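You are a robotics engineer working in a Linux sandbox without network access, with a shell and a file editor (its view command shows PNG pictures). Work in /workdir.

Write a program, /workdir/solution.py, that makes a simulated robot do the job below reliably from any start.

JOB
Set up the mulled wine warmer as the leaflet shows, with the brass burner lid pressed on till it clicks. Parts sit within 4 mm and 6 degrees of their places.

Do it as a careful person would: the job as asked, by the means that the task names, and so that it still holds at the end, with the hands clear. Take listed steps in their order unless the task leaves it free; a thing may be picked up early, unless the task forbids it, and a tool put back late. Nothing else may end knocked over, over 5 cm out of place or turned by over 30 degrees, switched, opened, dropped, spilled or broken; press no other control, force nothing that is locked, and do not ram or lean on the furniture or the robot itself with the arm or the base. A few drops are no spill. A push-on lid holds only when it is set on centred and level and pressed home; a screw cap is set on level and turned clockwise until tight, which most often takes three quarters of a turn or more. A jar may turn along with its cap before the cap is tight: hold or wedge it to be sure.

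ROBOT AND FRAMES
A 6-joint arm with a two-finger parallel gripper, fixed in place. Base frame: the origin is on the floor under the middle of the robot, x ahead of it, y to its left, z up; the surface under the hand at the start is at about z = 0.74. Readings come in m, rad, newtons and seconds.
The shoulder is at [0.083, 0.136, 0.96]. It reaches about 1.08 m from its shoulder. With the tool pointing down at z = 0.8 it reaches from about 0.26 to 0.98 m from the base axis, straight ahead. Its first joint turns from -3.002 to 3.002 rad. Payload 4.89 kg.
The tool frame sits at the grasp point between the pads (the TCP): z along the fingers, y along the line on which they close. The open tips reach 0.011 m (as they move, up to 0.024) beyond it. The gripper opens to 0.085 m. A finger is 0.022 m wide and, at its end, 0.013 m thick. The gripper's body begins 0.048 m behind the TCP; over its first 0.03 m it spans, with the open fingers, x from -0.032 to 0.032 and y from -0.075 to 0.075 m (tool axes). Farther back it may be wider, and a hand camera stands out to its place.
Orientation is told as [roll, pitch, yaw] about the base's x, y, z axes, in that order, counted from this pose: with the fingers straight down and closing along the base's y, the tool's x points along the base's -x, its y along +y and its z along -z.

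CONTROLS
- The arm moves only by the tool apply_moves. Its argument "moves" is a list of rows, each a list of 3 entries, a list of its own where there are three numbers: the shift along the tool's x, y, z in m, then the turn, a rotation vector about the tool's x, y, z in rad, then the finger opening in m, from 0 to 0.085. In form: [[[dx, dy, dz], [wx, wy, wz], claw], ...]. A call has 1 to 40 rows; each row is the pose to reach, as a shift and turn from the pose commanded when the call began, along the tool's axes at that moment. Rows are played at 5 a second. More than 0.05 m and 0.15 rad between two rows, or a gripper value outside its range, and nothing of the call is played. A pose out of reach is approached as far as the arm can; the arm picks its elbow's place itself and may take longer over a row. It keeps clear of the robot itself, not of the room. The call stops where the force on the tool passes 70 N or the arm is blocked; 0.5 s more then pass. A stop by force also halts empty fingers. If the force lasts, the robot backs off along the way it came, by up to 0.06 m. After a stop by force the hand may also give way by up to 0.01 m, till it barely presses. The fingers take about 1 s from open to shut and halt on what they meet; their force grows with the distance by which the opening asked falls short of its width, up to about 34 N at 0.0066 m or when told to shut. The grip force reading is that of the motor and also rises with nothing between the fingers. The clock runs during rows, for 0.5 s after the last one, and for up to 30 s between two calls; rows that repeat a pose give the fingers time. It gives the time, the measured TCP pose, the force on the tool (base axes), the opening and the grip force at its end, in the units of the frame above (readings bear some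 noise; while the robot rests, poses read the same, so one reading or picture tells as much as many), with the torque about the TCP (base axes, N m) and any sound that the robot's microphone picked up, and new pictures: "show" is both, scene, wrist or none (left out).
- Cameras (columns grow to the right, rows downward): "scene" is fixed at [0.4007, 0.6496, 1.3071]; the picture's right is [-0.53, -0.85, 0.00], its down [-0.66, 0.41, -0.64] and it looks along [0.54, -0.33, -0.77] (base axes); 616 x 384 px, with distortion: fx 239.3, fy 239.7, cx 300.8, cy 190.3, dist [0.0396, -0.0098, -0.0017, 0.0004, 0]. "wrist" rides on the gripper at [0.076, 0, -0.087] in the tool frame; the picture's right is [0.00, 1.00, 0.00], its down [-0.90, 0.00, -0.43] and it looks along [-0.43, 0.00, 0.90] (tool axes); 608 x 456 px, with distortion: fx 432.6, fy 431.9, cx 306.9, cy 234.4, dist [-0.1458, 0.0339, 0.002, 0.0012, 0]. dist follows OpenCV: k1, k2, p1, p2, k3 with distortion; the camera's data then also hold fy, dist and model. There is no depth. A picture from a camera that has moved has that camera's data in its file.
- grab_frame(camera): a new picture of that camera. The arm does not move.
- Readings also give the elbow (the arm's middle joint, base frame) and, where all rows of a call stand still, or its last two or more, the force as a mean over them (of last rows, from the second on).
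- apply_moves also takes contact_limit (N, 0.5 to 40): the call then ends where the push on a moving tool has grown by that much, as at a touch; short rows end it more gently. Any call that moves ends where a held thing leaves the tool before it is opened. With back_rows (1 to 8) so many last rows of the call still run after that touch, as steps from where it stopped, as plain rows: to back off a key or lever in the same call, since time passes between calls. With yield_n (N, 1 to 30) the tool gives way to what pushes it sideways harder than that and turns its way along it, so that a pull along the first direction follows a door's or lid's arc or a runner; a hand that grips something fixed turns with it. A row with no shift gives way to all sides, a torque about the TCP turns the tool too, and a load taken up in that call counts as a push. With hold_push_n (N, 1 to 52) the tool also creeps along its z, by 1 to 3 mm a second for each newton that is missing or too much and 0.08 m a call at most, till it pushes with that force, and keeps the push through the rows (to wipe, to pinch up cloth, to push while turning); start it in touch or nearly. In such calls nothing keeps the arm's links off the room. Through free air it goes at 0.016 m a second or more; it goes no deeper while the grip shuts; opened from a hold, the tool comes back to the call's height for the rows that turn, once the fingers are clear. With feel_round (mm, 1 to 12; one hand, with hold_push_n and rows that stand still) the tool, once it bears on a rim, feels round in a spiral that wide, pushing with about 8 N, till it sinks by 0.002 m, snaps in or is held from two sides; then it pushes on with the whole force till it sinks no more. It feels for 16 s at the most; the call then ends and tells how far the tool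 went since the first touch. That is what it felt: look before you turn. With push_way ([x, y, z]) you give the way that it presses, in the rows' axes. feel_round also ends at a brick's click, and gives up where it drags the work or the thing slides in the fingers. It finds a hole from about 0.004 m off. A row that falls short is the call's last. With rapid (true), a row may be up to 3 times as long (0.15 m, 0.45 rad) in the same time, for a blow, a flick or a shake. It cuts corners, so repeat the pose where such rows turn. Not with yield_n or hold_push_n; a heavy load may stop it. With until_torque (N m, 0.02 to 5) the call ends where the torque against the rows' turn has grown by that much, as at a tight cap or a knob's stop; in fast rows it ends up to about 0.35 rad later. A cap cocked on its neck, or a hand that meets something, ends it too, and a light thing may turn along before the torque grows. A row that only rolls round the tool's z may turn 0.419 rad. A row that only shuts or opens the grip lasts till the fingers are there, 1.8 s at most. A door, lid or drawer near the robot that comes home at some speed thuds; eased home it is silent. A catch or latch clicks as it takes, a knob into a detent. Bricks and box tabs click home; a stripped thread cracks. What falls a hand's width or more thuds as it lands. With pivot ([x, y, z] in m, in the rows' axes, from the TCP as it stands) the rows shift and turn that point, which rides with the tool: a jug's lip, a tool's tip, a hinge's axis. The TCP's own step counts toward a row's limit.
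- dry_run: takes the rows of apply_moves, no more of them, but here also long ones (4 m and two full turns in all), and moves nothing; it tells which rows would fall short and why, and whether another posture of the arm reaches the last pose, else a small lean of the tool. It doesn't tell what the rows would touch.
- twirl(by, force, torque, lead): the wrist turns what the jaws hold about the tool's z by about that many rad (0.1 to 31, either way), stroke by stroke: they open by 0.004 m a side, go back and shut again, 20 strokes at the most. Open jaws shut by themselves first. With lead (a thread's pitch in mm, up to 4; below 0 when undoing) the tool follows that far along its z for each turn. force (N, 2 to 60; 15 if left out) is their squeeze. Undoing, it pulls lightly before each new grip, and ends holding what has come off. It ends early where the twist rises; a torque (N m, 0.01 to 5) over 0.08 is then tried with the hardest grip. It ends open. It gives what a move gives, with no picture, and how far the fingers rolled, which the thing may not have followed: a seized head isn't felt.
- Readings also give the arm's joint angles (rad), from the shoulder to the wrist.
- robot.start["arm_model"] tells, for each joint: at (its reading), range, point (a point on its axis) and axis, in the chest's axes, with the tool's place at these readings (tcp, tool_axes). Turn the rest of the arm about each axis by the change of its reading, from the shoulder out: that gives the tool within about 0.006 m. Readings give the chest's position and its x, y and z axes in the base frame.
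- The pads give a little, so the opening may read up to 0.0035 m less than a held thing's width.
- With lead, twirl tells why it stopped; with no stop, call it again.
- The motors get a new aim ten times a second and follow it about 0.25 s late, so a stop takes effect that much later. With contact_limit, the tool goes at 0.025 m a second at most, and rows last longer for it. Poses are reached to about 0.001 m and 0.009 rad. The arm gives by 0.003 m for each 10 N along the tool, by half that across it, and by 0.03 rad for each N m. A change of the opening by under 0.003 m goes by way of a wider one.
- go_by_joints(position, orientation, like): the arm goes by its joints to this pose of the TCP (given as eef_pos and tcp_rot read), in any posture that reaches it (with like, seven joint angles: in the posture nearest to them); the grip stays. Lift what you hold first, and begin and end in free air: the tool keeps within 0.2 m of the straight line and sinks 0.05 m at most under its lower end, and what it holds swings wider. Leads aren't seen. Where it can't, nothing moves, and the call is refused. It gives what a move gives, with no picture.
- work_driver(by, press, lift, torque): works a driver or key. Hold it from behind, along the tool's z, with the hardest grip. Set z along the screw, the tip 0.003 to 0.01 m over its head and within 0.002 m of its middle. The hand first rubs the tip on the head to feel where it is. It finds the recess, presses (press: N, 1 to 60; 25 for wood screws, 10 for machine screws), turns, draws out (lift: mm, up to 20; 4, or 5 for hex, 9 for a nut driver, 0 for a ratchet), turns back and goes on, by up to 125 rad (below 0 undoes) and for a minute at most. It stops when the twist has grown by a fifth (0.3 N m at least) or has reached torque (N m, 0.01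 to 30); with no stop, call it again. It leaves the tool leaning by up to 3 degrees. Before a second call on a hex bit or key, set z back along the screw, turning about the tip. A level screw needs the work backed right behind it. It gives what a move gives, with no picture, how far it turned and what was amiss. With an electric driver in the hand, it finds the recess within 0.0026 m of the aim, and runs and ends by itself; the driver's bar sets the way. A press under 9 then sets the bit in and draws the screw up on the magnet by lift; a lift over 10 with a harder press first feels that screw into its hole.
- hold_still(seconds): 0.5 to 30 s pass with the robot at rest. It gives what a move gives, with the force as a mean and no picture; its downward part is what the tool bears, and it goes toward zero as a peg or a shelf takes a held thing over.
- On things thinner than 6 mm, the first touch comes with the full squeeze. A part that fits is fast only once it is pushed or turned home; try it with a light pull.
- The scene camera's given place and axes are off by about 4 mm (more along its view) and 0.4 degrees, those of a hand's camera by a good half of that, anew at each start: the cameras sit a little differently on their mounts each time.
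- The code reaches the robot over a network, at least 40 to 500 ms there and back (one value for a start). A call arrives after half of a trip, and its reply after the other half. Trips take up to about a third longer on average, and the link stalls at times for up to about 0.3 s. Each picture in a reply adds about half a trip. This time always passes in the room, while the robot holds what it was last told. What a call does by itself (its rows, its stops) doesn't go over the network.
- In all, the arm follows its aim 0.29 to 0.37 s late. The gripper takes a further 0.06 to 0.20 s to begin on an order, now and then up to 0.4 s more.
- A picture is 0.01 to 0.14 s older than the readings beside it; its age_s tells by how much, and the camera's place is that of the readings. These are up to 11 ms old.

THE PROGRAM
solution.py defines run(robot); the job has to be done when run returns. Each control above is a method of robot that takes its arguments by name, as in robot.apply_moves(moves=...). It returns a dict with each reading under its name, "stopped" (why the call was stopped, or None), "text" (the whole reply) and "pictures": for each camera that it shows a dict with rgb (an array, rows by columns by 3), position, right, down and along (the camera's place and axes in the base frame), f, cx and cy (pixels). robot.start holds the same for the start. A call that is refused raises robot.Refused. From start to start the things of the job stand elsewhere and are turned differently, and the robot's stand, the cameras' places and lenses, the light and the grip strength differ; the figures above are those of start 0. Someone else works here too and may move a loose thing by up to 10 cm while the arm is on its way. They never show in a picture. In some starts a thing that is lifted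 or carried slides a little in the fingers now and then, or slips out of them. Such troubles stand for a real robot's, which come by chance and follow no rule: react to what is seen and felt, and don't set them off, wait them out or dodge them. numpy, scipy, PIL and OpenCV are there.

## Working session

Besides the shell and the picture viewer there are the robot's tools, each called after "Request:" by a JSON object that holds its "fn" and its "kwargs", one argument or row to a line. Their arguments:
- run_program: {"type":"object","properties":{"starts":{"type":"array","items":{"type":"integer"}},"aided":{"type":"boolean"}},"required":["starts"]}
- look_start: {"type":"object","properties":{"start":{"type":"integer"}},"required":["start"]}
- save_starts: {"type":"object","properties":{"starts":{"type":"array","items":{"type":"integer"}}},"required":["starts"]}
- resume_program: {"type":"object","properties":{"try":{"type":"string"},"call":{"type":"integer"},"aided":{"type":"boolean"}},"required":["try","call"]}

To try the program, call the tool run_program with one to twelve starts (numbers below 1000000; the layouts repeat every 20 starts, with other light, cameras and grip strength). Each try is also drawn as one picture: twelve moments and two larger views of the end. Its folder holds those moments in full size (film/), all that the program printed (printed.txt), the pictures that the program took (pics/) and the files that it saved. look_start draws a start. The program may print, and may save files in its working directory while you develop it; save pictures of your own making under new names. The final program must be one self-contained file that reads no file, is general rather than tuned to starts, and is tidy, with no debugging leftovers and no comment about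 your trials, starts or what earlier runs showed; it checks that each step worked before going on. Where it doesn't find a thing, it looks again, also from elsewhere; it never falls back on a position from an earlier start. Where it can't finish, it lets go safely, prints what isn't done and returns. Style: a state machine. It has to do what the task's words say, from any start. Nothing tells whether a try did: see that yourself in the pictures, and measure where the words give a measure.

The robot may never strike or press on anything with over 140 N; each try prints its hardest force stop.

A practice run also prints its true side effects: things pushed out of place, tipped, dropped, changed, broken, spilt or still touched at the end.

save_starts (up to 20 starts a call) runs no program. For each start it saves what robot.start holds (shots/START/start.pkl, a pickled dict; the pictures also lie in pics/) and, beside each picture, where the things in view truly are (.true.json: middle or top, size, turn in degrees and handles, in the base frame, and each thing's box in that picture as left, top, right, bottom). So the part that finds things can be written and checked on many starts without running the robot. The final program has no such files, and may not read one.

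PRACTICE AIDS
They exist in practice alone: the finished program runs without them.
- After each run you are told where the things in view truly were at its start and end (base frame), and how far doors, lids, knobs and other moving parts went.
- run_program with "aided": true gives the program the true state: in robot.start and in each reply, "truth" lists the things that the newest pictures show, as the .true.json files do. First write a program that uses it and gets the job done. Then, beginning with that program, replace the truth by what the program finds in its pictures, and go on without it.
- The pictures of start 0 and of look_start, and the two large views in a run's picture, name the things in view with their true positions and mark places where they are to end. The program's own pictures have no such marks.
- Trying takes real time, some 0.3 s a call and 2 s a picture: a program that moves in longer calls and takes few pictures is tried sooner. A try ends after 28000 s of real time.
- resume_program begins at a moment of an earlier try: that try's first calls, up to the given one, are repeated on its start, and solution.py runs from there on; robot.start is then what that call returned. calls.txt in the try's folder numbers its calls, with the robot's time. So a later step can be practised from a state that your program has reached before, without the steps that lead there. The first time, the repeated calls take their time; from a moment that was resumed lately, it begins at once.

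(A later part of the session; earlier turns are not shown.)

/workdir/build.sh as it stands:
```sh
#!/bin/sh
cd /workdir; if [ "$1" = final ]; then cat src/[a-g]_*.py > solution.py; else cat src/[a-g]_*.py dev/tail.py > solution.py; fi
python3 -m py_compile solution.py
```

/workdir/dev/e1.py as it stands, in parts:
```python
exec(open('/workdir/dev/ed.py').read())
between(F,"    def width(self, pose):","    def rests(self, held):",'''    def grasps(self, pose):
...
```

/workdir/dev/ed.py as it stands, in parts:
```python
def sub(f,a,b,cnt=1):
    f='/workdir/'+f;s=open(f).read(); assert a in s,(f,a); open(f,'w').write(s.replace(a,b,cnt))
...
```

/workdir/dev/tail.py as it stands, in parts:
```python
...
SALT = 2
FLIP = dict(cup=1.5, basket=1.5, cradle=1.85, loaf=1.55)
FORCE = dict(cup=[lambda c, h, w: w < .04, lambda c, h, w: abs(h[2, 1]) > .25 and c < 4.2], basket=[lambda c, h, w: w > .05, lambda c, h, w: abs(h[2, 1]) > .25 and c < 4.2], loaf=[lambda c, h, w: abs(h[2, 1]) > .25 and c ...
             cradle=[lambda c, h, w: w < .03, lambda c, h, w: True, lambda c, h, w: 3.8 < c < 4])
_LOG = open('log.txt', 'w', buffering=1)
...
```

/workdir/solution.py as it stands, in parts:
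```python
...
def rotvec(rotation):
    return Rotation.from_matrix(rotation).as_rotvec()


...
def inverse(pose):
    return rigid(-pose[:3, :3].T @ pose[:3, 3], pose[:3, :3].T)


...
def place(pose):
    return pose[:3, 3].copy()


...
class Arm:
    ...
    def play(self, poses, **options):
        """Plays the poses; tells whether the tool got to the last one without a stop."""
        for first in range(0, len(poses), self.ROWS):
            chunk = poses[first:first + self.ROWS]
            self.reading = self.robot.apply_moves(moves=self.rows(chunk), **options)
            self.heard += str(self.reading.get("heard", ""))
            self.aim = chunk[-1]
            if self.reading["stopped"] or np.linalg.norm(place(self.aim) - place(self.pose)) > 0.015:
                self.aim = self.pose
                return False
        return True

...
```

```bash
cd /workdir; grep -h "SHORT" runs/02[0-9]_*/log.txt runs/03*/log.txt | cut -c1-20,100-420 | tail -40; grep -c SHORT runs/026*/log.txt
```

```text
   #39 apply_moves n] F=[0.2, 0.1, 0.4] op=0.085 g=0.0 [-1.943, 0.613, 0.0, 2.454, 3.388, 0.445, 1.918]   SHORT arm can: row 1 (row 1: the arm would meet the robot's body; short by 0.009 m and 0.0 rad) joints allow a turn about the tool's z of: [1.047, -4.887] chest position: [-0.0001, 0.0001, 0.96] chest axes: [[1.0, 0.0, 0.0], [0.0, 1.0,
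   #40 apply_moves n.5] op=0.085 g=0.0 [-1.943, 0.613, 0.0, 2.454, 3.386, 0.445, 1.918]   SHORT arm can: row 1 (row 1: the arm would meet the robot's body; short by 0.04 m and 0.0 rad) joints allow a turn about the tool's z of: [1.047, -4.887] chest position: [-0.0001, 0.0001, 0.96] chest axes: [[1.0, 0.0, 0.0], [0.0, 1.0, 0.0], [0.0, 0.0,
   #42 apply_moves n2] F=[0.7, -0.9, -0.3] op=0.085 g=0.0 [-1.943, 0.613, 0.0, 2.454, 3.386, 0.445, 1.918]   SHORT arm can: row 1 (row 1: the arm would meet the robot's body; short by 0.011 m and 0.0 rad) joints allow a turn about the tool's z of: [1.047, -4.887] chest position: [-0.0001, 0.0001, 0.96] chest axes: [[1.0, 0.0, 0.0], [0.0, 1
   #43 apply_moves n] op=0.085 g=0.0 [-1.943, 0.613, 0.0, 2.454, 3.386, 0.445, 1.918]   SHORT arm can: row 1 (row 1: the arm would meet the robot's body; short by 0.04 m and 0.0 rad) joints allow a turn about the tool's z of: [1.047, -4.887] chest position: [-0.0001, 0.0001, 0.96] chest axes: [[1.0, 0.0, 0.0], [0.0, 1.0, 0.0], [0.0, 0.0, 1
   #45 apply_moves n2] F=[-0.5, -0.9, 0.5] op=0.085 g=0.1 [-1.943, 0.613, 0.0, 2.454, 3.386, 0.445, 1.918]   SHORT arm can: row 1 (row 1: the arm would meet the robot's body; short by 0.011 m and 0.0 rad) joints allow a turn about the tool's z of: [1.047, -4.887] chest position: [-0.0001, 0.0001, 0.96] chest axes: [[1.0, 0.0, 0.0], [0.0, 1
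   #46 apply_moves n op=0.085 g=0.1 [-1.943, 0.613, 0.0, 2.454, 3.386, 0.445, 1.918]   SHORT arm can: row 1 (row 1: the arm would meet the robot's body; short by 0.041 m and 0.0 rad) joints allow a turn about the tool's z of: [1.047, -4.887] chest position: [-0.0001, 0.0001, 0.96] chest axes: [[1.0, 0.0, 0.0], [0.0, 1.0, 0.0], [0.0, 0.0, 1
   #48 apply_moves n2] F=[-0.7, 0.7, 0.0] op=0.085 g=0.1 [-1.943, 0.613, 0.0, 2.454, 3.386, 0.445, 1.918]   SHORT arm can: row 1 (row 1: the arm would meet the robot's body; short by 0.01 m and 0.0 rad) joints allow a turn about the tool's z of: [1.047, -4.887] chest position: [-0.0001, 0.0001, 0.96] chest axes: [[1.0, 0.0, 0.0], [0.0, 1.0
   #49 apply_moves n] op=0.085 g=0.1 [-1.943, 0.613, 0.0, 2.454, 3.386, 0.445, 1.918]   SHORT arm can: row 1 (row 1: the arm would meet the robot's body; short by 0.039 m and 0.0 rad) joints allow a turn about the tool's z of: [1.047, -4.887] chest position: [-0.0001, 0.0001, 0.96] chest axes: [[1.0, 0.0, 0.0], [0.0, 1.0, 0.0], [0.0, 0.0, 
   #51 apply_moves n2] F=[0.5, 0.3, 0.2] op=0.085 g=0.2 [-1.943, 0.613, 0.0, 2.454, 3.386, 0.445, 1.918]   SHORT arm can: row 1 (row 1: the arm would meet the robot's body; short by 0.011 m and 0.0 rad) joints allow a turn about the tool's z of: [1.047, -4.887] chest position: [-0.0001, 0.0001, 0.96] chest axes: [[1.0, 0.0, 0.0], [0.0, 1.0
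   #52 apply_moves n9] op=0.085 g=0.0 [-1.943, 0.613, 0.0, 2.454, 3.386, 0.445, 1.918]   SHORT arm can: row 1 (row 1: the arm would meet the robot's body; short by 0.041 m and 0.0 rad) joints allow a turn about the tool's z of: [1.047, -4.887] chest position: [-0.0001, 0.0001, 0.96] chest axes: [[1.0, 0.0, 0.0], [0.0, 1.0, 0.0], [0.0, 0.0,
   #54 apply_moves n2] F=[-0.2, 0.2, -0.7] op=0.085 g=0.1 [-1.943, 0.613, 0.0, 2.454, 3.386, 0.445, 1.918]   SHORT arm can: row 1 (row 1: the arm would meet the robot's body; short by 0.012 m and 0.0 rad) joints allow a turn about the tool's z of: [1.047, -4.887] chest position: [-0.0001, 0.0001, 0.96] chest axes: [[1.0, 0.0, 0.0], [0.0, 1
   #55 apply_moves n] op=0.085 g=0.1 [-1.943, 0.613, 0.0, 2.454, 3.386, 0.445, 1.918]   SHORT arm can: row 1 (row 1: the arm would meet the robot's body; short by 0.041 m and 0.0 rad) joints allow a turn about the tool's z of: [1.047, -4.887] chest position: [-0.0001, 0.0001, 0.96] chest axes: [[1.0, 0.0, 0.0], [0.0, 1.0, 0.0], [0.0, 0.0, 
   #57 apply_moves n2] F=[0.0, -0.9, -0.8] op=0.085 g=0.1 [-1.943, 0.613, 0.0, 2.454, 3.386, 0.445, 1.918]   SHORT arm can: row 1 (row 1: the arm would meet the robot's body; short by 0.01 m and 0.0 rad) joints allow a turn about the tool's z of: [1.047, -4.887] chest position: [-0.0001, 0.0001, 0.96] chest axes: [[1.0, 0.0, 0.0], [0.0, 1.
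   #58 apply_moves n5] op=0.085 g=0.1 [-1.943, 0.613, 0.0, 2.454, 3.386, 0.445, 1.918]   SHORT arm can: row 1 (row 1: the arm would meet the robot's body; short by 0.04 m and 0.0 rad) joints allow a turn about the tool's z of: [1.047, -4.887] chest position: [-0.0001, 0.0001, 0.96] chest axes: [[1.0, 0.0, 0.0], [0.0, 1.0, 0.0], [0.0, 0.0, 
   #60 apply_moves n32] F=[-0.5, 0.1, 0.5] op=0.085 g=0.2 [-1.943, 0.613, 0.0, 2.454, 3.386, 0.445, 1.918]   SHORT arm can: row 1 (row 1: the arm would meet the robot's body; short by 0.018 m and 0.0 rad) joints allow a turn about the tool's z of: [1.047, -4.887] chest position: [-0.0001, 0.0001, 0.96] chest axes: [[1.0, 0.0, 0.0], [0.0, 1
   #39 apply_moves n-0.8] op=0.0475 g=4.8 [-1.902, 0.34, 0.0, 2.082, 1.834, 1.096, 0.534]   SHORT m can: row 13 (row 13: the arm would meet the robot's body; short by 0.003 m and 0.035 rad) joints allow a turn about the tool's z of: [2.443, -3.491] chest position: [0.0001, -0.0002, 0.9601] chest axes: [[1.0, -0.0001, 0.0], [0.0001, 1.0, 0.
   #41 apply_moves n-0.9] op=0.0475 g=4.7 [-1.902, 0.342, 0.0, 2.084, 1.838, 1.096, 0.534]   SHORT arm can: row 1 (row 1: the arm would meet the robot's body; short by 0.008 m and 0.0 rad) joints allow a turn about the tool's z of: [2.443, -3.491] chest position: [0.0001, -0.0001, 0.9601] chest axes: [[1.0, 0.0, 0.0], [0.0, 1.0, 0.0], [0.0
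   #42 apply_moves n2.559] F=[-0.4, -0.2, -0.1] op=0.0475 g=4.6 [-1.902, 0.342, 0.0, 2.084, 1.838, 1.096, 0.534]   SHORT arm can: row 1 (row 1: the arm would meet the robot's body; short by 0.013 m and 0.0 rad) joints allow a turn about the tool's z of: [2.443, -3.491] chest position: [0.0001, -0.0001, 0.9601] chest axes: [[1.0, 0.0, 0.0],
   #51 apply_moves n0.8] op=0.0624 g=0.1 [-1.943, 0.527, 0.0, 1.939, 2.224, 1.014, -1.997]   SHORT arm can: row 2 (row 2: the arm would meet the robot's body; short by 0.005 m and 0.0 rad) joints allow a turn about the tool's z of: [4.887, -1.047] chest position: [0.0001, -0.0001, 0.9601] chest axes: [[1.0, 0.0, 0.0], [0.0, 1.0, 0.0], [0.0
   #52 apply_moves n0.019] F=[-0.5, 0.1, -0.1] op=0.0624 g=0.0 [-1.943, 0.527, 0.0, 1.939, 2.222, 1.014, -1.997]   SHORT arm can: row 1 (row 1: the arm would meet the robot's body; short by 0.014 m and 0.0 rad) joints allow a turn about the tool's z of: [4.887, -1.047] chest position: [0.0001, -0.0001, 0.9601] chest axes: [[1.0, 0.0, 0.0],
   #154 apply_moves , 0.5] op=0.0395 g=4.9 [-1.958, 0.555, 0.0, 1.785, 1.646, 1.131, 0.436]   SHORT m can: row 16 (row 16: the arm would meet the robot's body; short by 0.027 m and 0.105 rad) joints allow a turn about the tool's z of: [2.618, -3.491] chest position: [0.0001, 0.0001, 0.96] chest axes: [[1.0, 0.0, -0.0001], [0.0, 1.0, 0.0], 
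   #195 apply_moves 4, -0.8] op=0.085 g=0.1 [-1.986, 0.229, 0.0, 1.78, 1.7, 1.236, 1.148]   SHORT arm can: row 8 (row 8: the arm would meet the robot's body; short by 0.016 m and 0.105 rad) joints allow a turn about the tool's z of: [1.745, -4.189] chest position: [-0.0002, -0.0001, 0.9601] chest axes: [[1.0, -0.0001, 0.0], [0.0001, 1.0, 0
   #198 apply_moves , -1.525] F=[-0.6, 1.1, 0.7] op=0.085 g=0.1 [-1.881, -0.138, 0.0, 2.129, 2.32, 1.475, -0.337]   SHORT m can: row 20 (row 20: the arm would meet the robot's body; short by 0.007 m and 0.157 rad) joints allow a turn about the tool's z of: [3.316, -2.618] chest position: [-0.0001, -0.0001, 0.9601] chest axes: [[1.0, 0.0, 0
   #201 apply_moves , 0.0] op=0.085 g=0.1 [-1.922, -0.15, 0.0, 1.902, 1.906, 1.384, -0.922]   SHORT m can: row 24 (row 24: the arm would meet the robot's body; short by 0.003 m and 0.105 rad) joints allow a turn about the tool's z of: [3.84, -2.094] chest position: [-0.0001, -0.0001, 0.9601] chest axes: [[1.0, 0.0, 0.0], [0.0, 1.0, 0.0], [
   #204 apply_moves  3.117] F=[0.4, 0.3, -0.5] op=0.085 g=0.1 [-2.0, -0.031, 0.0, 1.576, 1.422, 1.239, 1.148]   SHORT arm can: row 7 (row 7: the arm would meet the robot's body; short by 0.006 m and 0.035 rad) joints allow a turn about the tool's z of: [1.92, -4.189] chest position: [-0.0001, -0.0001, 0.9601] chest axes: [[1.0, 0.0, 0.0], 
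   #207 apply_moves  2.96] F=[0.0, 0.2, -0.1] op=0.085 g=0.1 [-1.96, -0.082, 0.0, 1.478, 1.377, 1.258, 1.367]   SHORT arm can: row 7 (row 7: the arm would meet the robot's body; short by 0.019 m and 0.122 rad) joints allow a turn about the tool's z of: [1.571, -4.363] chest position: [-0.0001, -0.0001, 0.9601] chest axes: [[1.0, 0.0, 0.0],
   #210 apply_moves , -2.427] F=[0.5, -0.3, 0.2] op=0.085 g=0.1 [-1.702, -0.072, 0.0, 1.321, 1.391, 1.709, 0.717]   SHORT m can: row 13 (row 13: the arm would meet the robot's body; short by 0.007 m and 0.175 rad) joints allow a turn about the tool's z of: [2.269, -3.665] chest position: [-0.0001, -0.0001, 0.9601] chest axes: [[1.0, 0.0, 0
   #212 apply_moves , 2.636] F=[-0.2, -0.1, -0.1] op=0.085 g=0.0 [-1.676, -0.019, 0.0, 1.213, 1.189, 1.571, 1.972]   SHORT arm can: row 1 (row 1: the arm would meet the robot's body; short by 0.01 m and 0.0 rad) joints allow a turn about the tool's z of: [1.047, -4.887] chest position: [-0.0001, -0.0001, 0.9601] chest axes: [[1.0, 0.0, 0.0
   #213 apply_moves .4, -0.2] op=0.085 g=0.0 [-1.676, -0.019, 0.0, 1.213, 1.189, 1.571, 1.972]   SHORT arm can: row 3 (row 3: the arm would meet the robot's body; short by 0.006 m and 0.105 rad) joints allow a turn about the tool's z of: [1.047, -4.887] chest position: [-0.0001, -0.0001, 0.9601] chest axes: [[1.0, 0.0, 0.0], [0.0, 1.0, 0.0
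   #215 apply_moves , 2.636] F=[-0.1, 0.9, -0.4] op=0.085 g=0.1 [-1.676, -0.019, 0.0, 1.213, 1.189, 1.571, 1.972]   SHORT arm can: row 1 (row 1: the arm would meet the robot's body; short by 0.011 m and 0.0 rad) joints allow a turn about the tool's z of: [1.047, -4.887] chest position: [-0.0001, -0.0001, 0.9601] chest axes: [[1.0, 0.0, 0.0
   #216 apply_moves 0, 0.2] op=0.085 g=0.0 [-1.698, -0.073, 0.0, 1.332, 1.459, 1.679, 0.805]   SHORT m can: row 12 (row 12: the arm would meet the robot's body; short by 0.006 m and 0.14 rad) joints allow a turn about the tool's z of: [2.094, -3.84] chest position: [-0.0001, -0.0001, 0.9601] chest axes: [[1.0, 0.0, 0.0], [0.0, 1.0, 0.0], [
   #321 apply_moves  0.3] op=0.085 g=0.1 [-1.887, -0.148, 0.0, 2.101, 1.628, 0.92, 0.976]   SHORT m can: row 13 (row 13: the arm would meet the robot's body; short by 0.024 m and 0.07 rad) joints allow a turn about the tool's z of: [1.92, -4.014] chest position: [0.0001, 0.0, 0.96] chest axes: [[1.0, -0.0001, 0.0], [0.0001, 1.0, 0.0], [0.0
   #389 apply_moves , -1.1] op=0.0851 g=0.0 [-1.908, 0.07, 0.0, 2.323, 1.864, 0.422, -2.154]   SHORT arm can: row 6 (row 6: the arm would meet the robot's body; short by 0.014 m and 0.14 rad) joints allow a turn about the tool's z of: [5.236, -0.873] chest position: [0.0001, 0.0, 0.96] chest axes: [[1.0, 0.0, 0.0], [0.0, 1.0, 0.0], [0.0, 0
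   #391 apply_moves  -0.009] F=[0.4, -0.1, 0.1] op=0.0851 g=0.1 [-1.906, 0.374, 0.0, 2.279, 1.89, 0.466, -2.389]   SHORT arm can: row 1 (row 1: the arm would meet the robot's body; short by 0.013 m and 0.0 rad) joints allow a turn about the tool's z of: [5.411, -0.698] chest position: [0.0001, 0.0, 0.96] chest axes: [[1.0, 0.0, 0.0], [0.0,
   #154 apply_moves , 0.5] op=0.0852 g=0.1 [-1.857, -0.227, 0.0, 2.328, 2.196, 1.204, -1.197]   SHORT m can: row 21 (row 21: the arm would meet the robot's body; short by 0.004 m and 0.122 rad) joints allow a turn about the tool's z of: [4.189, -1.745] chest position: [0.0001, -0.0001, 0.9601] chest axes: [[1.0, 0.0, 0.0], [0.0, 1.0, 0.0],
   #375 apply_moves  0.2] op=0.0853 g=0.1 [-1.848, -0.18, 0.0, 2.25, 2.128, 1.375, 1.972]   SHORT arm can: row 5 (row 5: the arm would meet the robot's body; short by 0.022 m and 0.087 rad) joints allow a turn about the tool's z of: [1.047, -4.887] chest position: [-0.0002, -0.0003, 0.9599] chest axes: [[1.0, 0.0, 0.0], [0.0, 1.0, 0.0001],
   #468 apply_moves  0.8] op=0.085 g=0.0 [-1.918, 0.443, 0.0, 1.485, 1.342, 1.248, 0.438]   SHORT arm can: row 6 (row 6: the arm would meet the robot's body; short by 0.001 m and 0.07 rad) joints allow a turn about the tool's z of: [2.618, -3.491] chest position: [-0.0002, -0.0002, 0.9599] chest axes: [[1.0, 0.0, 0.0], [0.0, 1.0, 0.0], [0.
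   #357 apply_moves 0.3] op=0.0659 g=0.1 [-1.93, 0.487, 0.0, 1.749, 2.313, 0.885, 1.316]   SHORT arm can: row 4 (row 4: the arm would meet the robot's body; short by 0.018 m and 0.0 rad) joints allow a turn about the tool's z of: [1.745, -4.363] chest position: [0.0001, 0.0001, 0.9599] chest axes: [[1.0, 0.0, 0.0], [0.0, 1.0, 0.0], [0.0, 0
   #449 apply_moves  -0.5] op=0.0643 g=0.1 [-1.894, 0.368, 0.0, 1.937, 2.89, 1.698, 0.19]   SHORT arm can: row 1 (row 1: the arm would meet the robot's body; short by 0.013 m and 0.0 rad) joints allow a turn about the tool's z of: [2.793, -3.142] chest position: [0.0001, 0.0001, 0.9599] chest axes: [[1.0, 0.0, 0.0], [0.0, 1.0, 0.0], [0.0, 
   #451 apply_moves 75, -2.124] F=[0.2, -0.3, -0.4] op=0.0643 g=0.1 [-1.916, 0.281, 0.0, 1.669, 2.122, 1.606, 0.204]   SHORT arm can: row 6 (row 6: the arm would meet the robot's body; short by 0.0 m and 0.052 rad) joints allow a turn about the tool's z of: [2.793, -3.142] chest position: [0.0001, 0.0001, 0.9599] chest axes: [[1.0, 0.0, 0.
runs/026_start300/log.txt:0
runs/026_start301/log.txt:0
runs/026_start302/log.txt:0
runs/026_start303/log.txt:0
runs/026_start304/log.txt:0
runs/026_start305/log.txt:0
runs/026_start306/log.txt:0
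runs/026_start307/log.txt:0
runs/026_start308/log.txt:0
runs/026_start309/log.txt:0
runs/026_start310/log.txt:0
runs/026_start311/log.txt:0
```

```bash
cd /workdir; cat dev/ed.py; python3 - <<'E'
exec(open('/workdir/dev/ed.py').read())
sub(B, '''            if self.reading["stopped"] or np.linalg.norm(place(self.aim) - place(self.pose)) > 0.015:
''', '''            left = inverse(self.aim) @ self.pose
            strayed = np.linalg.norm(place(left)) > 0.015 or np.linalg.norm(rotvec(left[:3, :3])) > 0.08
            if self.reading["stopped"] or "short by" in self.reading["text"] or strayed:
''')
import re
t=open('/workdir/dev/tail.py').read()
t=t.replace("FLIP = dict(cup=1.5, basket=1.5, cradle=1.85, loaf=1.55)","FLIP = dict(cup=1.5, basket=1.5, cradle=1.85, loaf=1.55) if 0 else {}")
t=t.replace("lambda c, h, w: 3.8 < c < 4])","lambda c, h, w: 3.8 < c < 4]) if 0 else {}")
open('/workdir/dev/tail.py','w').write(t)
E
./build.sh; sed -n 5,10p dev/tail.py | cut -c1-200; grep -n "strayed" solution.py
```

```text
def sub(f,a,b,cnt=1):
    f='/workdir/'+f;s=open(f).read(); assert a in s,(f,a); open(f,'w').write(s.replace(a,b,cnt))
def between(f,a,b,new):
    f='/workdir/'+f;s=open(f).read(); i=s.index(a); j=s.index(b,i) if b else len(s); open(f,'w').write(s[:i]+new+s[j:])
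A,B,C,D,E_,F,G=['src/'+n+'.py' for n in 'a_base b_arm c_shapes d_vision e_finder f_plan g_job'.split()]
T='dev/tail.py'
INDUCE = {}
SALT = 2
FLIP = dict(cup=1.5, basket=1.5, cradle=1.85, loaf=1.55) if 0 else {}
FORCE = dict(cup=[lambda c, h, w: w < .04, lambda c, h, w: abs(h[2, 1]) > .25 and c < 4.2], basket=[lambda c, h, w: w > .05, lambda c, h, w: abs(h[2, 1]) > .25 and c < 4.2], loaf=[lambda c, h, w: abs(
             cradle=[lambda c, h, w: w < .03, lambda c, h, w: True, lambda c, h, w: 3.8 < c < 4]) if 0 else {}
_LOG = open('log.txt', 'w', buffering=1)
240:            strayed = np.linalg.norm(place(left)) > 0.015 or np.linalg.norm(rotvec(left[:3, :3])) > 0.08
241:            if self.reading["stopped"] or "short by" in self.reading["text"] or strayed:
```

Request:
{"fn": "run_program", "kwargs": {
  "starts": [360,361,362,363,364,365,366,367,368,369],
  "aided": true
}}

```text
start 360: the program ran to its end; ended at 361 s after 236 calls; force stops 0; side effects: none; picture: runs/037_start360/film.png
truly, at the start (base frame, m): iron warmer stand middle [0.527, 0.148, 0.825], turned 91.0 degrees; fuel cup middle [0.633, -0.074, 0.757], turned 119.0 degrees; copper kettle middle [0.571, 0.544, 0.784], turned 140.0 degrees; spice basket middle [0.543, 0.0, 0.769], turned 68.0 degrees; sugar cradle middle [0.69, -0.226, 0.748], turned -43.0 degrees; sugar loaf middle [0.713, 0.119, 0.791], turned -86.0 degrees; brass burner lid middle [0.399, 0.03, 0.751], turned 148.0 degrees
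truly, at the end (base frame, m): iron warmer stand middle [0.527, 0.148, 0.825], turned 91.0 degrees; fuel cup middle [0.527, 0.148, 0.767], turned -179.0 degrees; copper kettle middle [0.528, 0.148, 0.857], turned 91.0 degrees; spice basket middle [0.528, 0.147, 0.846], turned 126.0 degrees; sugar cradle middle [0.526, 0.147, 0.902], turned 91.0 degrees; sugar loaf middle [0.527, 0.147, 0.947], turned -85.0 degrees
The mulled wine warmer is set up.

start 361: the program ran to its end; ended at 466 s after 269 calls; force stops 0; side effects: none; picture: runs/037_start361/film.png
truly, at the start (base frame, m): iron warmer stand middle [0.675, 0.204, 0.825], turned 5.0 degrees; fuel cup middle [0.5, -0.049, 0.757], turned -176.0 degrees; copper kettle middle [0.632, 0.425, 0.784], turned -146.0 degrees; spice basket middle [0.694, -0.223, 0.769], turned 88.0 degrees; sugar cradle middle [0.73, 0.01, 0.748], turned -73.0 degrees; sugar loaf middle [0.78, -0.228, 0.791], turned 175.0 degrees; brass burner lid middle [0.615, -0.189, 0.751], turned -120.0 degrees
truly, at the end (base frame, m): iron warmer stand middle [0.675, 0.204, 0.825], turned 5.0 degrees; fuel cup middle [0.674, 0.203, 0.767], turned -78.0 degrees; copper kettle middle [0.675, 0.205, 0.857], turned -175.0 degrees; spice basket middle [0.675, 0.203, 0.846], turned 123.0 degrees; sugar cradle middle [0.675, 0.204, 0.902], turned 5.0 degrees; sugar loaf middle [0.675, 0.205, 0.947], turned -150.0 degrees; leaflet middle [0.925, 0.092, 0.873], turned -87.0 degrees
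The cup isn't between the fingers.
The cup has moved.
The mulled wine warmer is set up.

start 362: the program ran to its end; ended at 573 s after 320 calls; force stops 0; side effects: none; picture: runs/037_start362/film.png
truly, at the start (base frame, m): iron warmer stand middle [0.461, -0.315, 0.825], turned -70.0 degrees; fuel cup middle [0.532, -0.521, 0.757], turned -125.0 degrees; copper kettle middle [0.714, -0.185, 0.784], turned 172.0 degrees; spice basket middle [0.299, -0.653, 0.769], turned -130.0 degrees; sugar cradle middle [0.43, -0.813, 0.748], turned 128.0 degrees; sugar loaf middle [0.451, -0.547, 0.791], turned -126.0 degrees; brass burner lid middle [0.349, -0.422, 0.751], turned 143.0 degrees
truly, at the end (base frame, m): iron warmer stand middle [0.461, -0.315, 0.825], turned -70.0 degrees; copper kettle middle [0.46, -0.314, 0.857], turned 110.0 degrees; spice basket middle [0.46, -0.314, 0.846], turned -97.0 degrees; sugar cradle middle [0.461, -0.314, 0.902], turned 110.0 degrees; sugar loaf middle [0.461, -0.314, 0.947], turned -108.0 degrees
The cradle isn't between the fingers.
The cradle has moved.
The cradle slipped out of the fingers.
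The loaf slipped out of the fingers.
The mulled wine warmer is set up.

start 363: the program ran to its end; ended at 420 s after 264 calls; force stops 0; side effects: none; picture: runs/037_start363/film.png
truly, at the start (base frame, m): iron warmer stand middle [0.78, -0.106, 0.825], turned 23.0 degrees; fuel cup middle [0.608, -0.47, 0.757], turned -48.0 degrees; copper kettle middle [0.932, -0.203, 0.784], turned -137.0 degrees; spice basket middle [0.42, -0.52, 0.769], turned -175.0 degrees; sugar cradle middle [0.549, -0.268, 0.748], turned 54.0 degrees; sugar loaf middle [0.622, -0.58, 0.791], turned 50.0 degrees; brass burner lid middle [0.772, -0.337, 0.751], turned -82.0 degrees
truly, at the end (base frame, m): iron warmer stand middle [0.78, -0.106, 0.825], turned 23.0 degrees; fuel cup middle [0.78, -0.105, 0.767], turned -21.0 degrees; copper kettle middle [0.78, -0.107, 0.857], turned -157.0 degrees; spice basket middle [0.78, -0.106, 0.846], turned -134.0 degrees; sugar cradle middle [0.781, -0.106, 0.902], turned -157.0 degrees; sugar loaf middle [0.78, -0.106, 0.947], turned 90.0 degrees
The lid isn't between the fingers.
The lid has moved.
The mulled wine warmer is set up.

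start 364: the program ran to its end; ended at 801 s after 397 calls; force stops 0; side effects: none; picture: runs/037_start364/film.png
truly, at the start (base frame, m): iron warmer stand middle [0.532, -0.439, 0.825], turned -149.0 degrees; fuel cup middle [0.356, -0.4, 0.757], turned -93.0 degrees; copper kettle middle [0.718, -0.223, 0.784], turned 87.0 degrees; spice basket middle [0.205, -0.44, 0.769], turned -16.0 degrees; sugar cradle middle [0.318, -0.592, 0.748], turned -146.0 degrees; sugar loaf middle [0.533, -0.816, 0.791], turned 83.0 degrees; brass burner lid middle [0.241, -0.761, 0.751], turned 84.0 degrees
truly, at the end (base frame, m): iron warmer stand middle [0.532, -0.439, 0.825], turned -149.0 degrees; copper kettle middle [0.533, -0.44, 0.857], turned 30.0 degrees; spice basket middle [0.534, -0.438, 0.846], turned 122.0 degrees; sugar cradle middle [0.532, -0.438, 0.902], turned 31.0 degrees; sugar loaf middle [0.532, -0.439, 0.947], turned 30.0 degrees; leaflet middle [0.766, -0.647, 0.873], turned -146.0 degrees
The cup slipped out of the fingers.
The basket slipped out of the fingers.
The basket has moved.
The basket has moved.
The basket isn't between the fingers.
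The basket slipped out of the fingers.
The basket was set down for a new hold.
The mulled wine warmer is set up.

start 365: the program ran to its end; ended at 519 s after 309 calls; force stops 0; side effects: none; picture: runs/037_start365/film.png
truly, at the start (base frame, m): iron warmer stand middle [0.291, -0.568, 0.825], turned -66.0 degrees; fuel cup middle [0.11, -0.388, 0.757], turned 154.0 degrees; copper kettle middle [0.56, -0.489, 0.784], turned -139.0 degrees; spice basket middle [0.099, -0.747, 0.769], turned 27.0 degrees; sugar cradle middle [0.025, -0.633, 0.748], turned 157.0 degrees; sugar loaf middle [-0.123, -0.765, 0.791], turned -18.0 degrees; brass burner lid middle [0.057, -0.504, 0.751], turned 77.0 degrees
truly, at the end (base frame, m): iron warmer stand middle [0.291, -0.568, 0.825], turned -66.0 degrees; copper kettle middle [0.291, -0.568, 0.857], turned -66.0 degrees; spice basket middle [0.292, -0.568, 0.846], turned 49.0 degrees; sugar cradle middle [0.291, -0.568, 0.902], turned 114.0 degrees; sugar loaf middle [0.292, -0.568, 0.947], turned 13.0 degrees
The mulled wine warmer is set up.

start 366: the program ran to its end; ended at 441 s after 290 calls; force stops 0; side effects: none; picture: runs/037_start366/film.png
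truly, at the start (base frame, m): iron warmer stand middle [0.542, -0.333, 0.825], turned -39.0 degrees; fuel cup middle [0.386, -0.435, 0.757], turned -47.0 degrees; copper kettle middle [0.768, -0.192, 0.784], turned 66.0 degrees; spice basket middle [0.315, -0.497, 0.769], turned -136.0 degrees; sugar cradle middle [0.315, -0.627, 0.748], turned 37.0 degrees; sugar loaf middle [0.568, -0.533, 0.791], turned -27.0 degrees; brass burner lid middle [0.47, -0.658, 0.751], turned 141.0 degrees
truly, at the end (base frame, m): iron warmer stand middle [0.542, -0.333, 0.825], turned -39.0 degrees; copper kettle middle [0.543, -0.334, 0.857], turned 141.0 degrees; spice basket middle [0.543, -0.334, 0.846], turned -105.0 degrees; sugar cradle middle [0.543, -0.333, 0.902], turned 141.0 degrees; sugar loaf middle [0.542, -0.333, 0.947], turned -13.0 degrees; leaflet middle [0.813, -0.535, 0.873], turned -135.0 degrees
The lid isn't between the fingers.
The lid has moved.
The lid slipped out of the fingers.
The mulled wine warmer is set up.

start 367: the program ran to its end; ended at 414 s after 257 calls; force stops 0; side effects: none; picture: runs/037_start367/film.png
truly, at the start (base frame, m): iron warmer stand middle [0.599, -0.243, 0.825], turned 70.0 degrees; fuel cup middle [0.405, -0.305, 0.757], turned -53.0 degrees; copper kettle middle [0.845, -0.135, 0.784], turned 112.0 degrees; spice basket middle [0.504, -0.611, 0.769], turned -162.0 degrees; sugar cradle middle [0.603, -0.509, 0.748], turned -168.0 degrees; sugar loaf middle [0.483, -0.708, 0.791], turned 50.0 degrees; brass burner lid middle [0.263, -0.465, 0.751], turned 55.0 degrees
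truly, at the end (base frame, m): iron warmer stand middle [0.6, -0.243, 0.825], turned 70.0 degrees; copper kettle middle [0.6, -0.243, 0.857], turned 70.0 degrees; spice basket middle [0.6, -0.242, 0.846], turned -155.0 degrees; sugar cradle middle [0.6, -0.244, 0.902], turned 70.0 degrees; sugar loaf middle [0.6, -0.244, 0.947], turned 88.0 degrees
The mulled wine warmer is set up.

start 368: the program ran to its end; ended at 455 s after 257 calls; force stops 0; side effects: none; picture: runs/037_start368/film.png
truly, at the start (base frame, m): iron warmer stand middle [0.51, -0.363, 0.825], turned 142.0 degrees; fuel cup middle [0.463, -0.659, 0.757], turned 148.0 degrees; copper kettle middle [0.807, -0.331, 0.784], turned 34.0 degrees; spice basket middle [0.523, -0.727, 0.769], turned 101.0 degrees; sugar cradle middle [0.6, -0.545, 0.748], turned -105.0 degrees; sugar loaf middle [0.588, -0.775, 0.791], turned -93.0 degrees; brass burner lid middle [0.347, -0.563, 0.751], turned -138.0 degrees
truly, at the end (base frame, m): iron warmer stand middle [0.51, -0.363, 0.825], turned 142.0 degrees; copper kettle middle [0.51, -0.362, 0.857], turned -38.0 degrees; spice basket middle [0.509, -0.363, 0.846], turned 108.0 degrees; sugar cradle middle [0.51, -0.363, 0.902], turned -38.0 degrees; sugar loaf middle [0.51, -0.364, 0.947], turned -87.0 degrees
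The kettle has moved.
The mulled wine warmer is set up.

start 369: the program ran to its end; ended at 485 s after 274 calls; force stops 0; side effects: none; picture: runs/037_start369/film.png
truly, at the start (base frame, m): iron warmer stand middle [0.551, -0.411, 0.825], turned 126.0 degrees; fuel cup middle [0.382, -0.425, 0.757], turned -40.0 degrees; copper kettle middle [0.774, -0.317, 0.784], turned -141.0 degrees; spice basket middle [0.37, -0.851, 0.769], turned -162.0 degrees; sugar cradle middle [0.424, -0.649, 0.748], turned -118.0 degrees; sugar loaf middle [0.353, -0.572, 0.791], turned -12.0 degrees; brass burner lid middle [0.472, -0.766, 0.751], turned -36.0 degrees; palm knob middle [0.916, 0.074, 0.757], turned -45.0 degrees; brass stop sleeve middle [0.87, 0.141, 0.751], turned -135.0 degrees
truly, at the end (base frame, m): iron warmer stand middle [0.623, -0.394, 0.825], turned 128.0 degrees; copper kettle middle [0.623, -0.394, 0.857], turned 128.0 degrees; spice basket middle [0.624, -0.393, 0.846], turned -132.0 degrees; sugar cradle middle [0.624, -0.394, 0.902], turned -52.0 degrees; sugar loaf middle [0.624, -0.394, 0.947], turned 21.0 degrees; leaflet middle [0.795, -0.623, 0.873], turned -131.0 degrees
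The stand isn't where it was.
The cup was set down for a new hold.
The mulled wine warmer is set up.
```

```bash
cd /workdir; for s in 361 362 363 366; do echo "--- $s"; grep -n -B9 -A1 "isn't between" runs/037_start$s/log.txt | grep -v settle | cut -c1-210; grep -A12 "isn't between" runs/037_start$s/log.txt | grep FOLLOW | head -1; done; grep -c DRY runs/037*/log.txt | tr '\n' ' '; grep -h -c "HEARD snap" runs/037*/log.txt | tr '\n' ' '
```

```text
--- 361
62-   FOLLOW cup True [499.2 -49.4 740. ] yaw -11.2 tilt 0.0  TRUE [0.5, -0.049] foot 0.74 yaw -176.0 tilt 0
63-== grasp cup call 31 cpu 28
64-   #32 apply_moves n=15 {'contact_limit': 5} t=75.8 p=[0.4981, -0.0498, 0.7763] r=[0.0, 0.002, -0.325] F=[0.2, 0.5, -0.5] op=0.0724 g=0.1    
65-   #33 apply_moves n=2  t=77.1 p=[0.5001, -0.0494, 0.7745] r=[0.0, 0.002, -0.325] F=[0.8, -0.4, -0.3] op=0.0724 g=0.1    
66-   #34 apply_moves n=2  t=78.3 p=[0.5, -0.0494, 0.7745] r=[0.0, 0.002, -0.325] F=[-0.4, 0.3, 0.3] op=0.0724 g=0.1    
67-   #35 apply_moves n=2  t=79.6 p=[0.4986, -0.0489, 0.7754] r=[0.005, -0.005, -0.325] F=[-0.1, 0.3, 0.7] op=0.0724 g=0.0    
68-   #36 apply_moves n=2  t=80.8 p=[0.4989, -0.0489, 0.7746] r=[-0.007, -0.002, -0.325] F=[0.5, 0.2, 0.0] op=0.0724 g=0.1    
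69-   #37 look
71:!! TROUBLE The cup isn't between the fingers
72-== back_off cup call 37 cpu 28
   FOLLOW cup False [ 492.4 -149.   740. ] yaw -10.7 tilt 0.0  TRUE [0.493, -0.149] foot 0.74 yaw -172.0 tilt 0
--- 362
434-   FOLLOW cradle True [ 429.6 -813.1  740. ] yaw -52.1 tilt 0.0  TRUE [0.43, -0.813] foot 0.74 yaw 128.0 tilt 0
435-== grasp cradle call 171 cpu 71
436-   #172 apply_moves n=15 {'contact_limit': 5} t=303.0 p=[0.4303, -0.8147, 0.7653] r=[-0.003, -0.002, -0.909] F=[1.4, 0.2, 0.5] op=0.0795 g=0.1    
437-   #173 apply_moves n=2  t=304.2 p=[0.4299, -0.8136, 0.7644] r=[0.0, 0.007, -0.909] F=[-0.2, -0.2, 0.1] op=0.0795 g=0.1    
438-   #174 apply_moves n=2  t=305.5 p=[0.4294, -0.8124, 0.766] r=[-0.003, -0.002, -0.91] F=[-0.2, -0.4, 0.5] op=0.0795 g=0.0    
439-   #175 apply_moves n=2  t=306.7 p=[0.4296, -0.8134, 0.7644] r=[0.005, -0.005, -0.909] F=[0.0, 0.1, 0.0] op=0.0795 g=0.1    
440-   #176 apply_moves n=2  t=308.0 p=[0.4294, -0.8124, 0.7654] r=[-0.003, -0.002, -0.909] F=[-0.1, -0.2, -1.0] op=0.0795 g=0.0    
441-   #177 look
443:!! TROUBLE The cradle isn't between the fingers
444-== back_off cradle call 177 cpu 72
   FOLLOW cradle False [ 353.7 -846.9  740. ] yaw -52.0 tilt 0.0  TRUE [0.354, -0.847] foot 0.74 yaw 128.0 tilt 0
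--- 363
138-   FOLLOW lid True [ 771.6 -336.9  740. ] yaw -3.8 tilt 0.0  TRUE [0.772, -0.337] foot 0.74 yaw -82.0 tilt 0
139-== grasp lid call 62 cpu 33
140-   #63 apply_moves n=14 {'contact_limit': 5} t=112.9 p=[0.7724, -0.3365, 0.7765] r=[0.0, 0.0, -0.264] F=[-0.6, -0.1, -0.5] op=0.0561 g=0.1    
141-   #64 apply_moves n=2  t=115.0 p=[0.7715, -0.3373, 0.7749] r=[0.0, 0.0, -0.264] F=[0.8, -0.4, 0.1] op=0.0561 g=0.0    
142-   #65 apply_moves n=2  t=117.1 p=[0.7714, -0.3369, 0.777] r=[0.0, 0.0, -0.264] F=[-0.2, -0.2, -0.3] op=0.0561 g=0.1    
143-   #66 apply_moves n=2  t=118.2 p=[0.7715, -0.3369, 0.7761] r=[0.0, 0.0, -0.264] F=[-0.8, -0.1, -0.3] op=0.0561 g=0.1    
144-   #67 look
146:!! TROUBLE The lid isn't between the fingers
147-== back_off lid call 67 cpu 33
   FOLLOW lid False [ 818.6 -421.8  740. ] yaw 2.8 tilt 0.0  TRUE [0.819, -0.421] foot 0.74 yaw -79.0 tilt 0
--- 366
163-   FOLLOW lid True [ 470.  -659.2  740. ] yaw -1.6 tilt 0.0  TRUE [0.47, -0.658] foot 0.74 yaw 141.0 tilt 0
164-== grasp lid call 72 cpu 33
165-   #73 apply_moves n=14 {'contact_limit': 5} t=120.1 p=[0.47, -0.6595, 0.7769] r=[-0.003, -0.002, -1.285] F=[0.1, -0.2, 0.9] op=0.0549 g=0.0    
166-   #74 apply_moves n=2  t=121.2 p=[0.4699, -0.6583, 0.7759] r=[-0.003, -0.002, -1.276] F=[-0.5, -0.6, -0.2] op=0.0549 g=0.0    
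167-   #75 apply_moves n=2  t=122.4 p=[0.4701, -0.6595, 0.776] r=[-0.003, -0.002, -1.276] F=[-0.1, -0.1, -0.7] op=0.0549 g=0.0    
168-   #76 look
170:!! TROUBLE The lid isn't between the fingers
171-== back_off lid call 76 cpu 33
   FOLLOW lid False [ 386.9 -657.6  740. ] yaw 2.2 tilt 0.0  TRUE [0.387, -0.657] foot 0.74 yaw 139.0 tilt 0
runs/037_start360/log.txt:0 runs/037_start361/log.txt:0 runs/037_start362/log.txt:0 runs/037_start363/log.txt:0 runs/037_start364/log.txt:26 runs/037_start365/log.txt:20 runs/037_start366/log.txt:0 runs/037_start367/log.txt:0 runs/037_start368/log.txt:0 runs/037_start369/log.txt:0 1 1 1 1 1 1 1 1 1 1 
```

```bash
cd /workdir; grep -E "TROUBLE|LANDED|FOUND|GRASP|FOLLOW|ASIDE|NOTE|HELD basket" runs/037_start364/log.txt | grep -E "basket|NOTE" | cut -c1-200; echo; grep -E "TROUBLE|NOTE|== (review|carry|put_down)" runs/037_start369/log.txt | head -12 | cut -c1-200
```

```text
   GRASP basket lean 0.00 roll 0.00 width 39.7 claw 63.7
   FOLLOW basket True [ 204.6 -439.4  740. ] yaw -3.5 tilt 0.0  TRUE [0.205, -0.44] foot 0.74 yaw -16.0 tilt 0
   FOLLOW basket True [ 204.6 -439.4  740. ] yaw -4.8 tilt 0.0  TRUE [0.205, -0.44] foot 0.74 yaw -16.0 tilt 0
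   HELD basket same [-0.1  0.  64.1] world [ 204.  -438.6  785.4] yaw -93.6 tilt 0.0  TRUE [0.204, -0.439] foot 0.785 yaw -16.0 tilt 0
!! TROUBLE The basket slipped out of the fingers
   LANDED basket [0.427, -0.415, 0.766] foot 0.735 tilt 74
   FOUND basket [ 414.2 -385.7  760. ] yaw -68.5 tilt 90.0  TRUE [0.427, -0.415] foot 0.735 yaw 27.0 tilt 74
   GRASP basket lean 0.38 roll 0.00 width 39.0 claw 63.0
   FOLLOW basket True [ 414.  -385.5  760. ] yaw -68.5 tilt 90.0  TRUE [0.427, -0.415] foot 0.735 yaw 27.0 tilt 74
   FOLLOW basket False [ 416.4 -391.1  760. ] yaw -68.2 tilt 90.0  TRUE [0.427, -0.415] foot 0.735 yaw 27.0 tilt 74
!! TROUBLE The basket has moved
   GRASP basket lean 0.45 roll 0.00 width 39.0 claw 63.0
   FOLLOW basket False [ 413.5 -383.   767.3] yaw -69.6 tilt 80.3  TRUE [0.427, -0.415] foot 0.735 yaw 27.0 tilt 74
!! TROUBLE The basket has moved
   GRASP basket lean 0.54 roll 0.00 width 39.0 claw 63.0
   FOLLOW basket True [ 411.7 -378.6  770.8] yaw -70.3 tilt 81.1  TRUE [0.427, -0.415] foot 0.735 yaw 27.0 tilt 74
   FOLLOW basket True [ 413.2 -380.7  768.4] yaw -70.8 tilt 82.6  TRUE [0.427, -0.415] foot 0.735 yaw 27.0 tilt 74
!! TROUBLE The basket isn't between the fingers
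   GRASP basket lean 0.50 roll 0.00 width 39.0 claw 63.0
   FOLLOW basket True [ 413.2 -381.7  768.2] yaw -71.9 tilt 80.3  TRUE [0.427, -0.415] foot 0.735 yaw 27.0 tilt 74
   FOLLOW basket True [ 414.4 -385.   765.7] yaw -69.7 tilt 81.3  TRUE [0.427, -0.415] foot 0.735 yaw 27.0 tilt 74
   HELD basket same [27.6 -0.   0.5] world [ 405.5 -365.2  804.6] yaw -66.9 tilt 81.3  TRUE [0.418, -0.395] foot 0.774 yaw 27.0 tilt 74
!! TROUBLE The basket slipped out of the fingers
   LANDED basket [0.268, -0.449, 0.76] foot 0.732 tilt 90
   FOUND basket [ 288.4 -427.4  760. ] yaw -133.2 tilt 90.0  TRUE [0.268, -0.449] foot 0.732 yaw -43.0 tilt 90
   GRASP basket lean 0.67 roll 0.00 width 39.0 claw 63.0
   FOLLOW basket True [ 288.4 -427.4  760. ] yaw -133.0 tilt 90.0  TRUE [0.268, -0.449] foot 0.732 yaw -43.0 tilt 90
   FOLLOW basket True [ 288.6 -427.2  760. ] yaw -133.0 tilt 90.0  TRUE [0.268, -0.449] foot 0.732 yaw -43.0 tilt 90
   HELD basket same [23.6 -0.  29.7] world [ 269.9 -447.3  795.8] yaw -133.1 tilt 90.3  TRUE [0.249, -0.469] foot 0.767 yaw -44.0 tilt 90
   HELD basket same [23.6 -0.  29.7] world [ 681.6 -290.9  779.7] yaw -60.3 tilt 0.1  TRUE [0.683, -0.293] foot 0.778 yaw 85.0 tilt 4
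   ASIDE basket [ 681.8 -289.   740. ] yaw -60.0 tilt 0.0
!! TROUBLE The basket was set down for a new hold
   FOUND basket [ 681.8 -289.8  740. ] yaw -1.8 tilt 0.0  TRUE [0.682, -0.29] foot 0.74 yaw 86.0 tilt 0
   GRASP basket lean 0.00 roll -0.00 width 39.7 claw 63.7
   FOLLOW basket True [ 681.8 -289.9  740. ] yaw -1.8 tilt 0.0  TRUE [0.682, -0.29] foot 0.74 yaw 86.0 tilt 0
   FOLLOW basket True [ 681.9 -289.7  740. ] yaw -8.0 tilt 0.0  TRUE [0.682, -0.29] foot 0.74 yaw 86.0 tilt 0
   HELD basket same [-0.6 -0.1 64.5] world [ 682.  -289.3  785.3] yaw 73.1 tilt 0.0  TRUE [0.682, -0.29] foot 0.785 yaw 86.0 tilt 0
   HELD basket NEW [-0.6 -0.2 68.8] world [ 533.3 -439.1  844.8] yaw 112.8 tilt 0.4  TRUE [0.533, -0.439] foot 0.844 yaw 121.0 tilt 0
   HELD basket same [-0.6 -0.2 68.8] world [ 532.3 -439.9  831.7] yaw 112.8 tilt 0.4  TRUE [0.532, -0.44] foot 0.831 yaw 121.0 tilt 0

   NOTE moved iron warmer stand [0.551, -0.411, 0.825] [0.623, -0.394, 0.825] 0
== carry cup call 36 cpu 32
!! TROUBLE The stand isn't where it was
== put_down cup call 40 cpu 36
!! TROUBLE The cup was set down for a new hold
== review cup call 55 cpu 42
== carry cup call 72 cpu 47
== carry lid call 108 cpu 54
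== carry kettle call 147 cpu 63
== carry basket call 183 cpu 70
== carry cradle call 219 cpu 77
== carry loaf call 252 cpu 83
```

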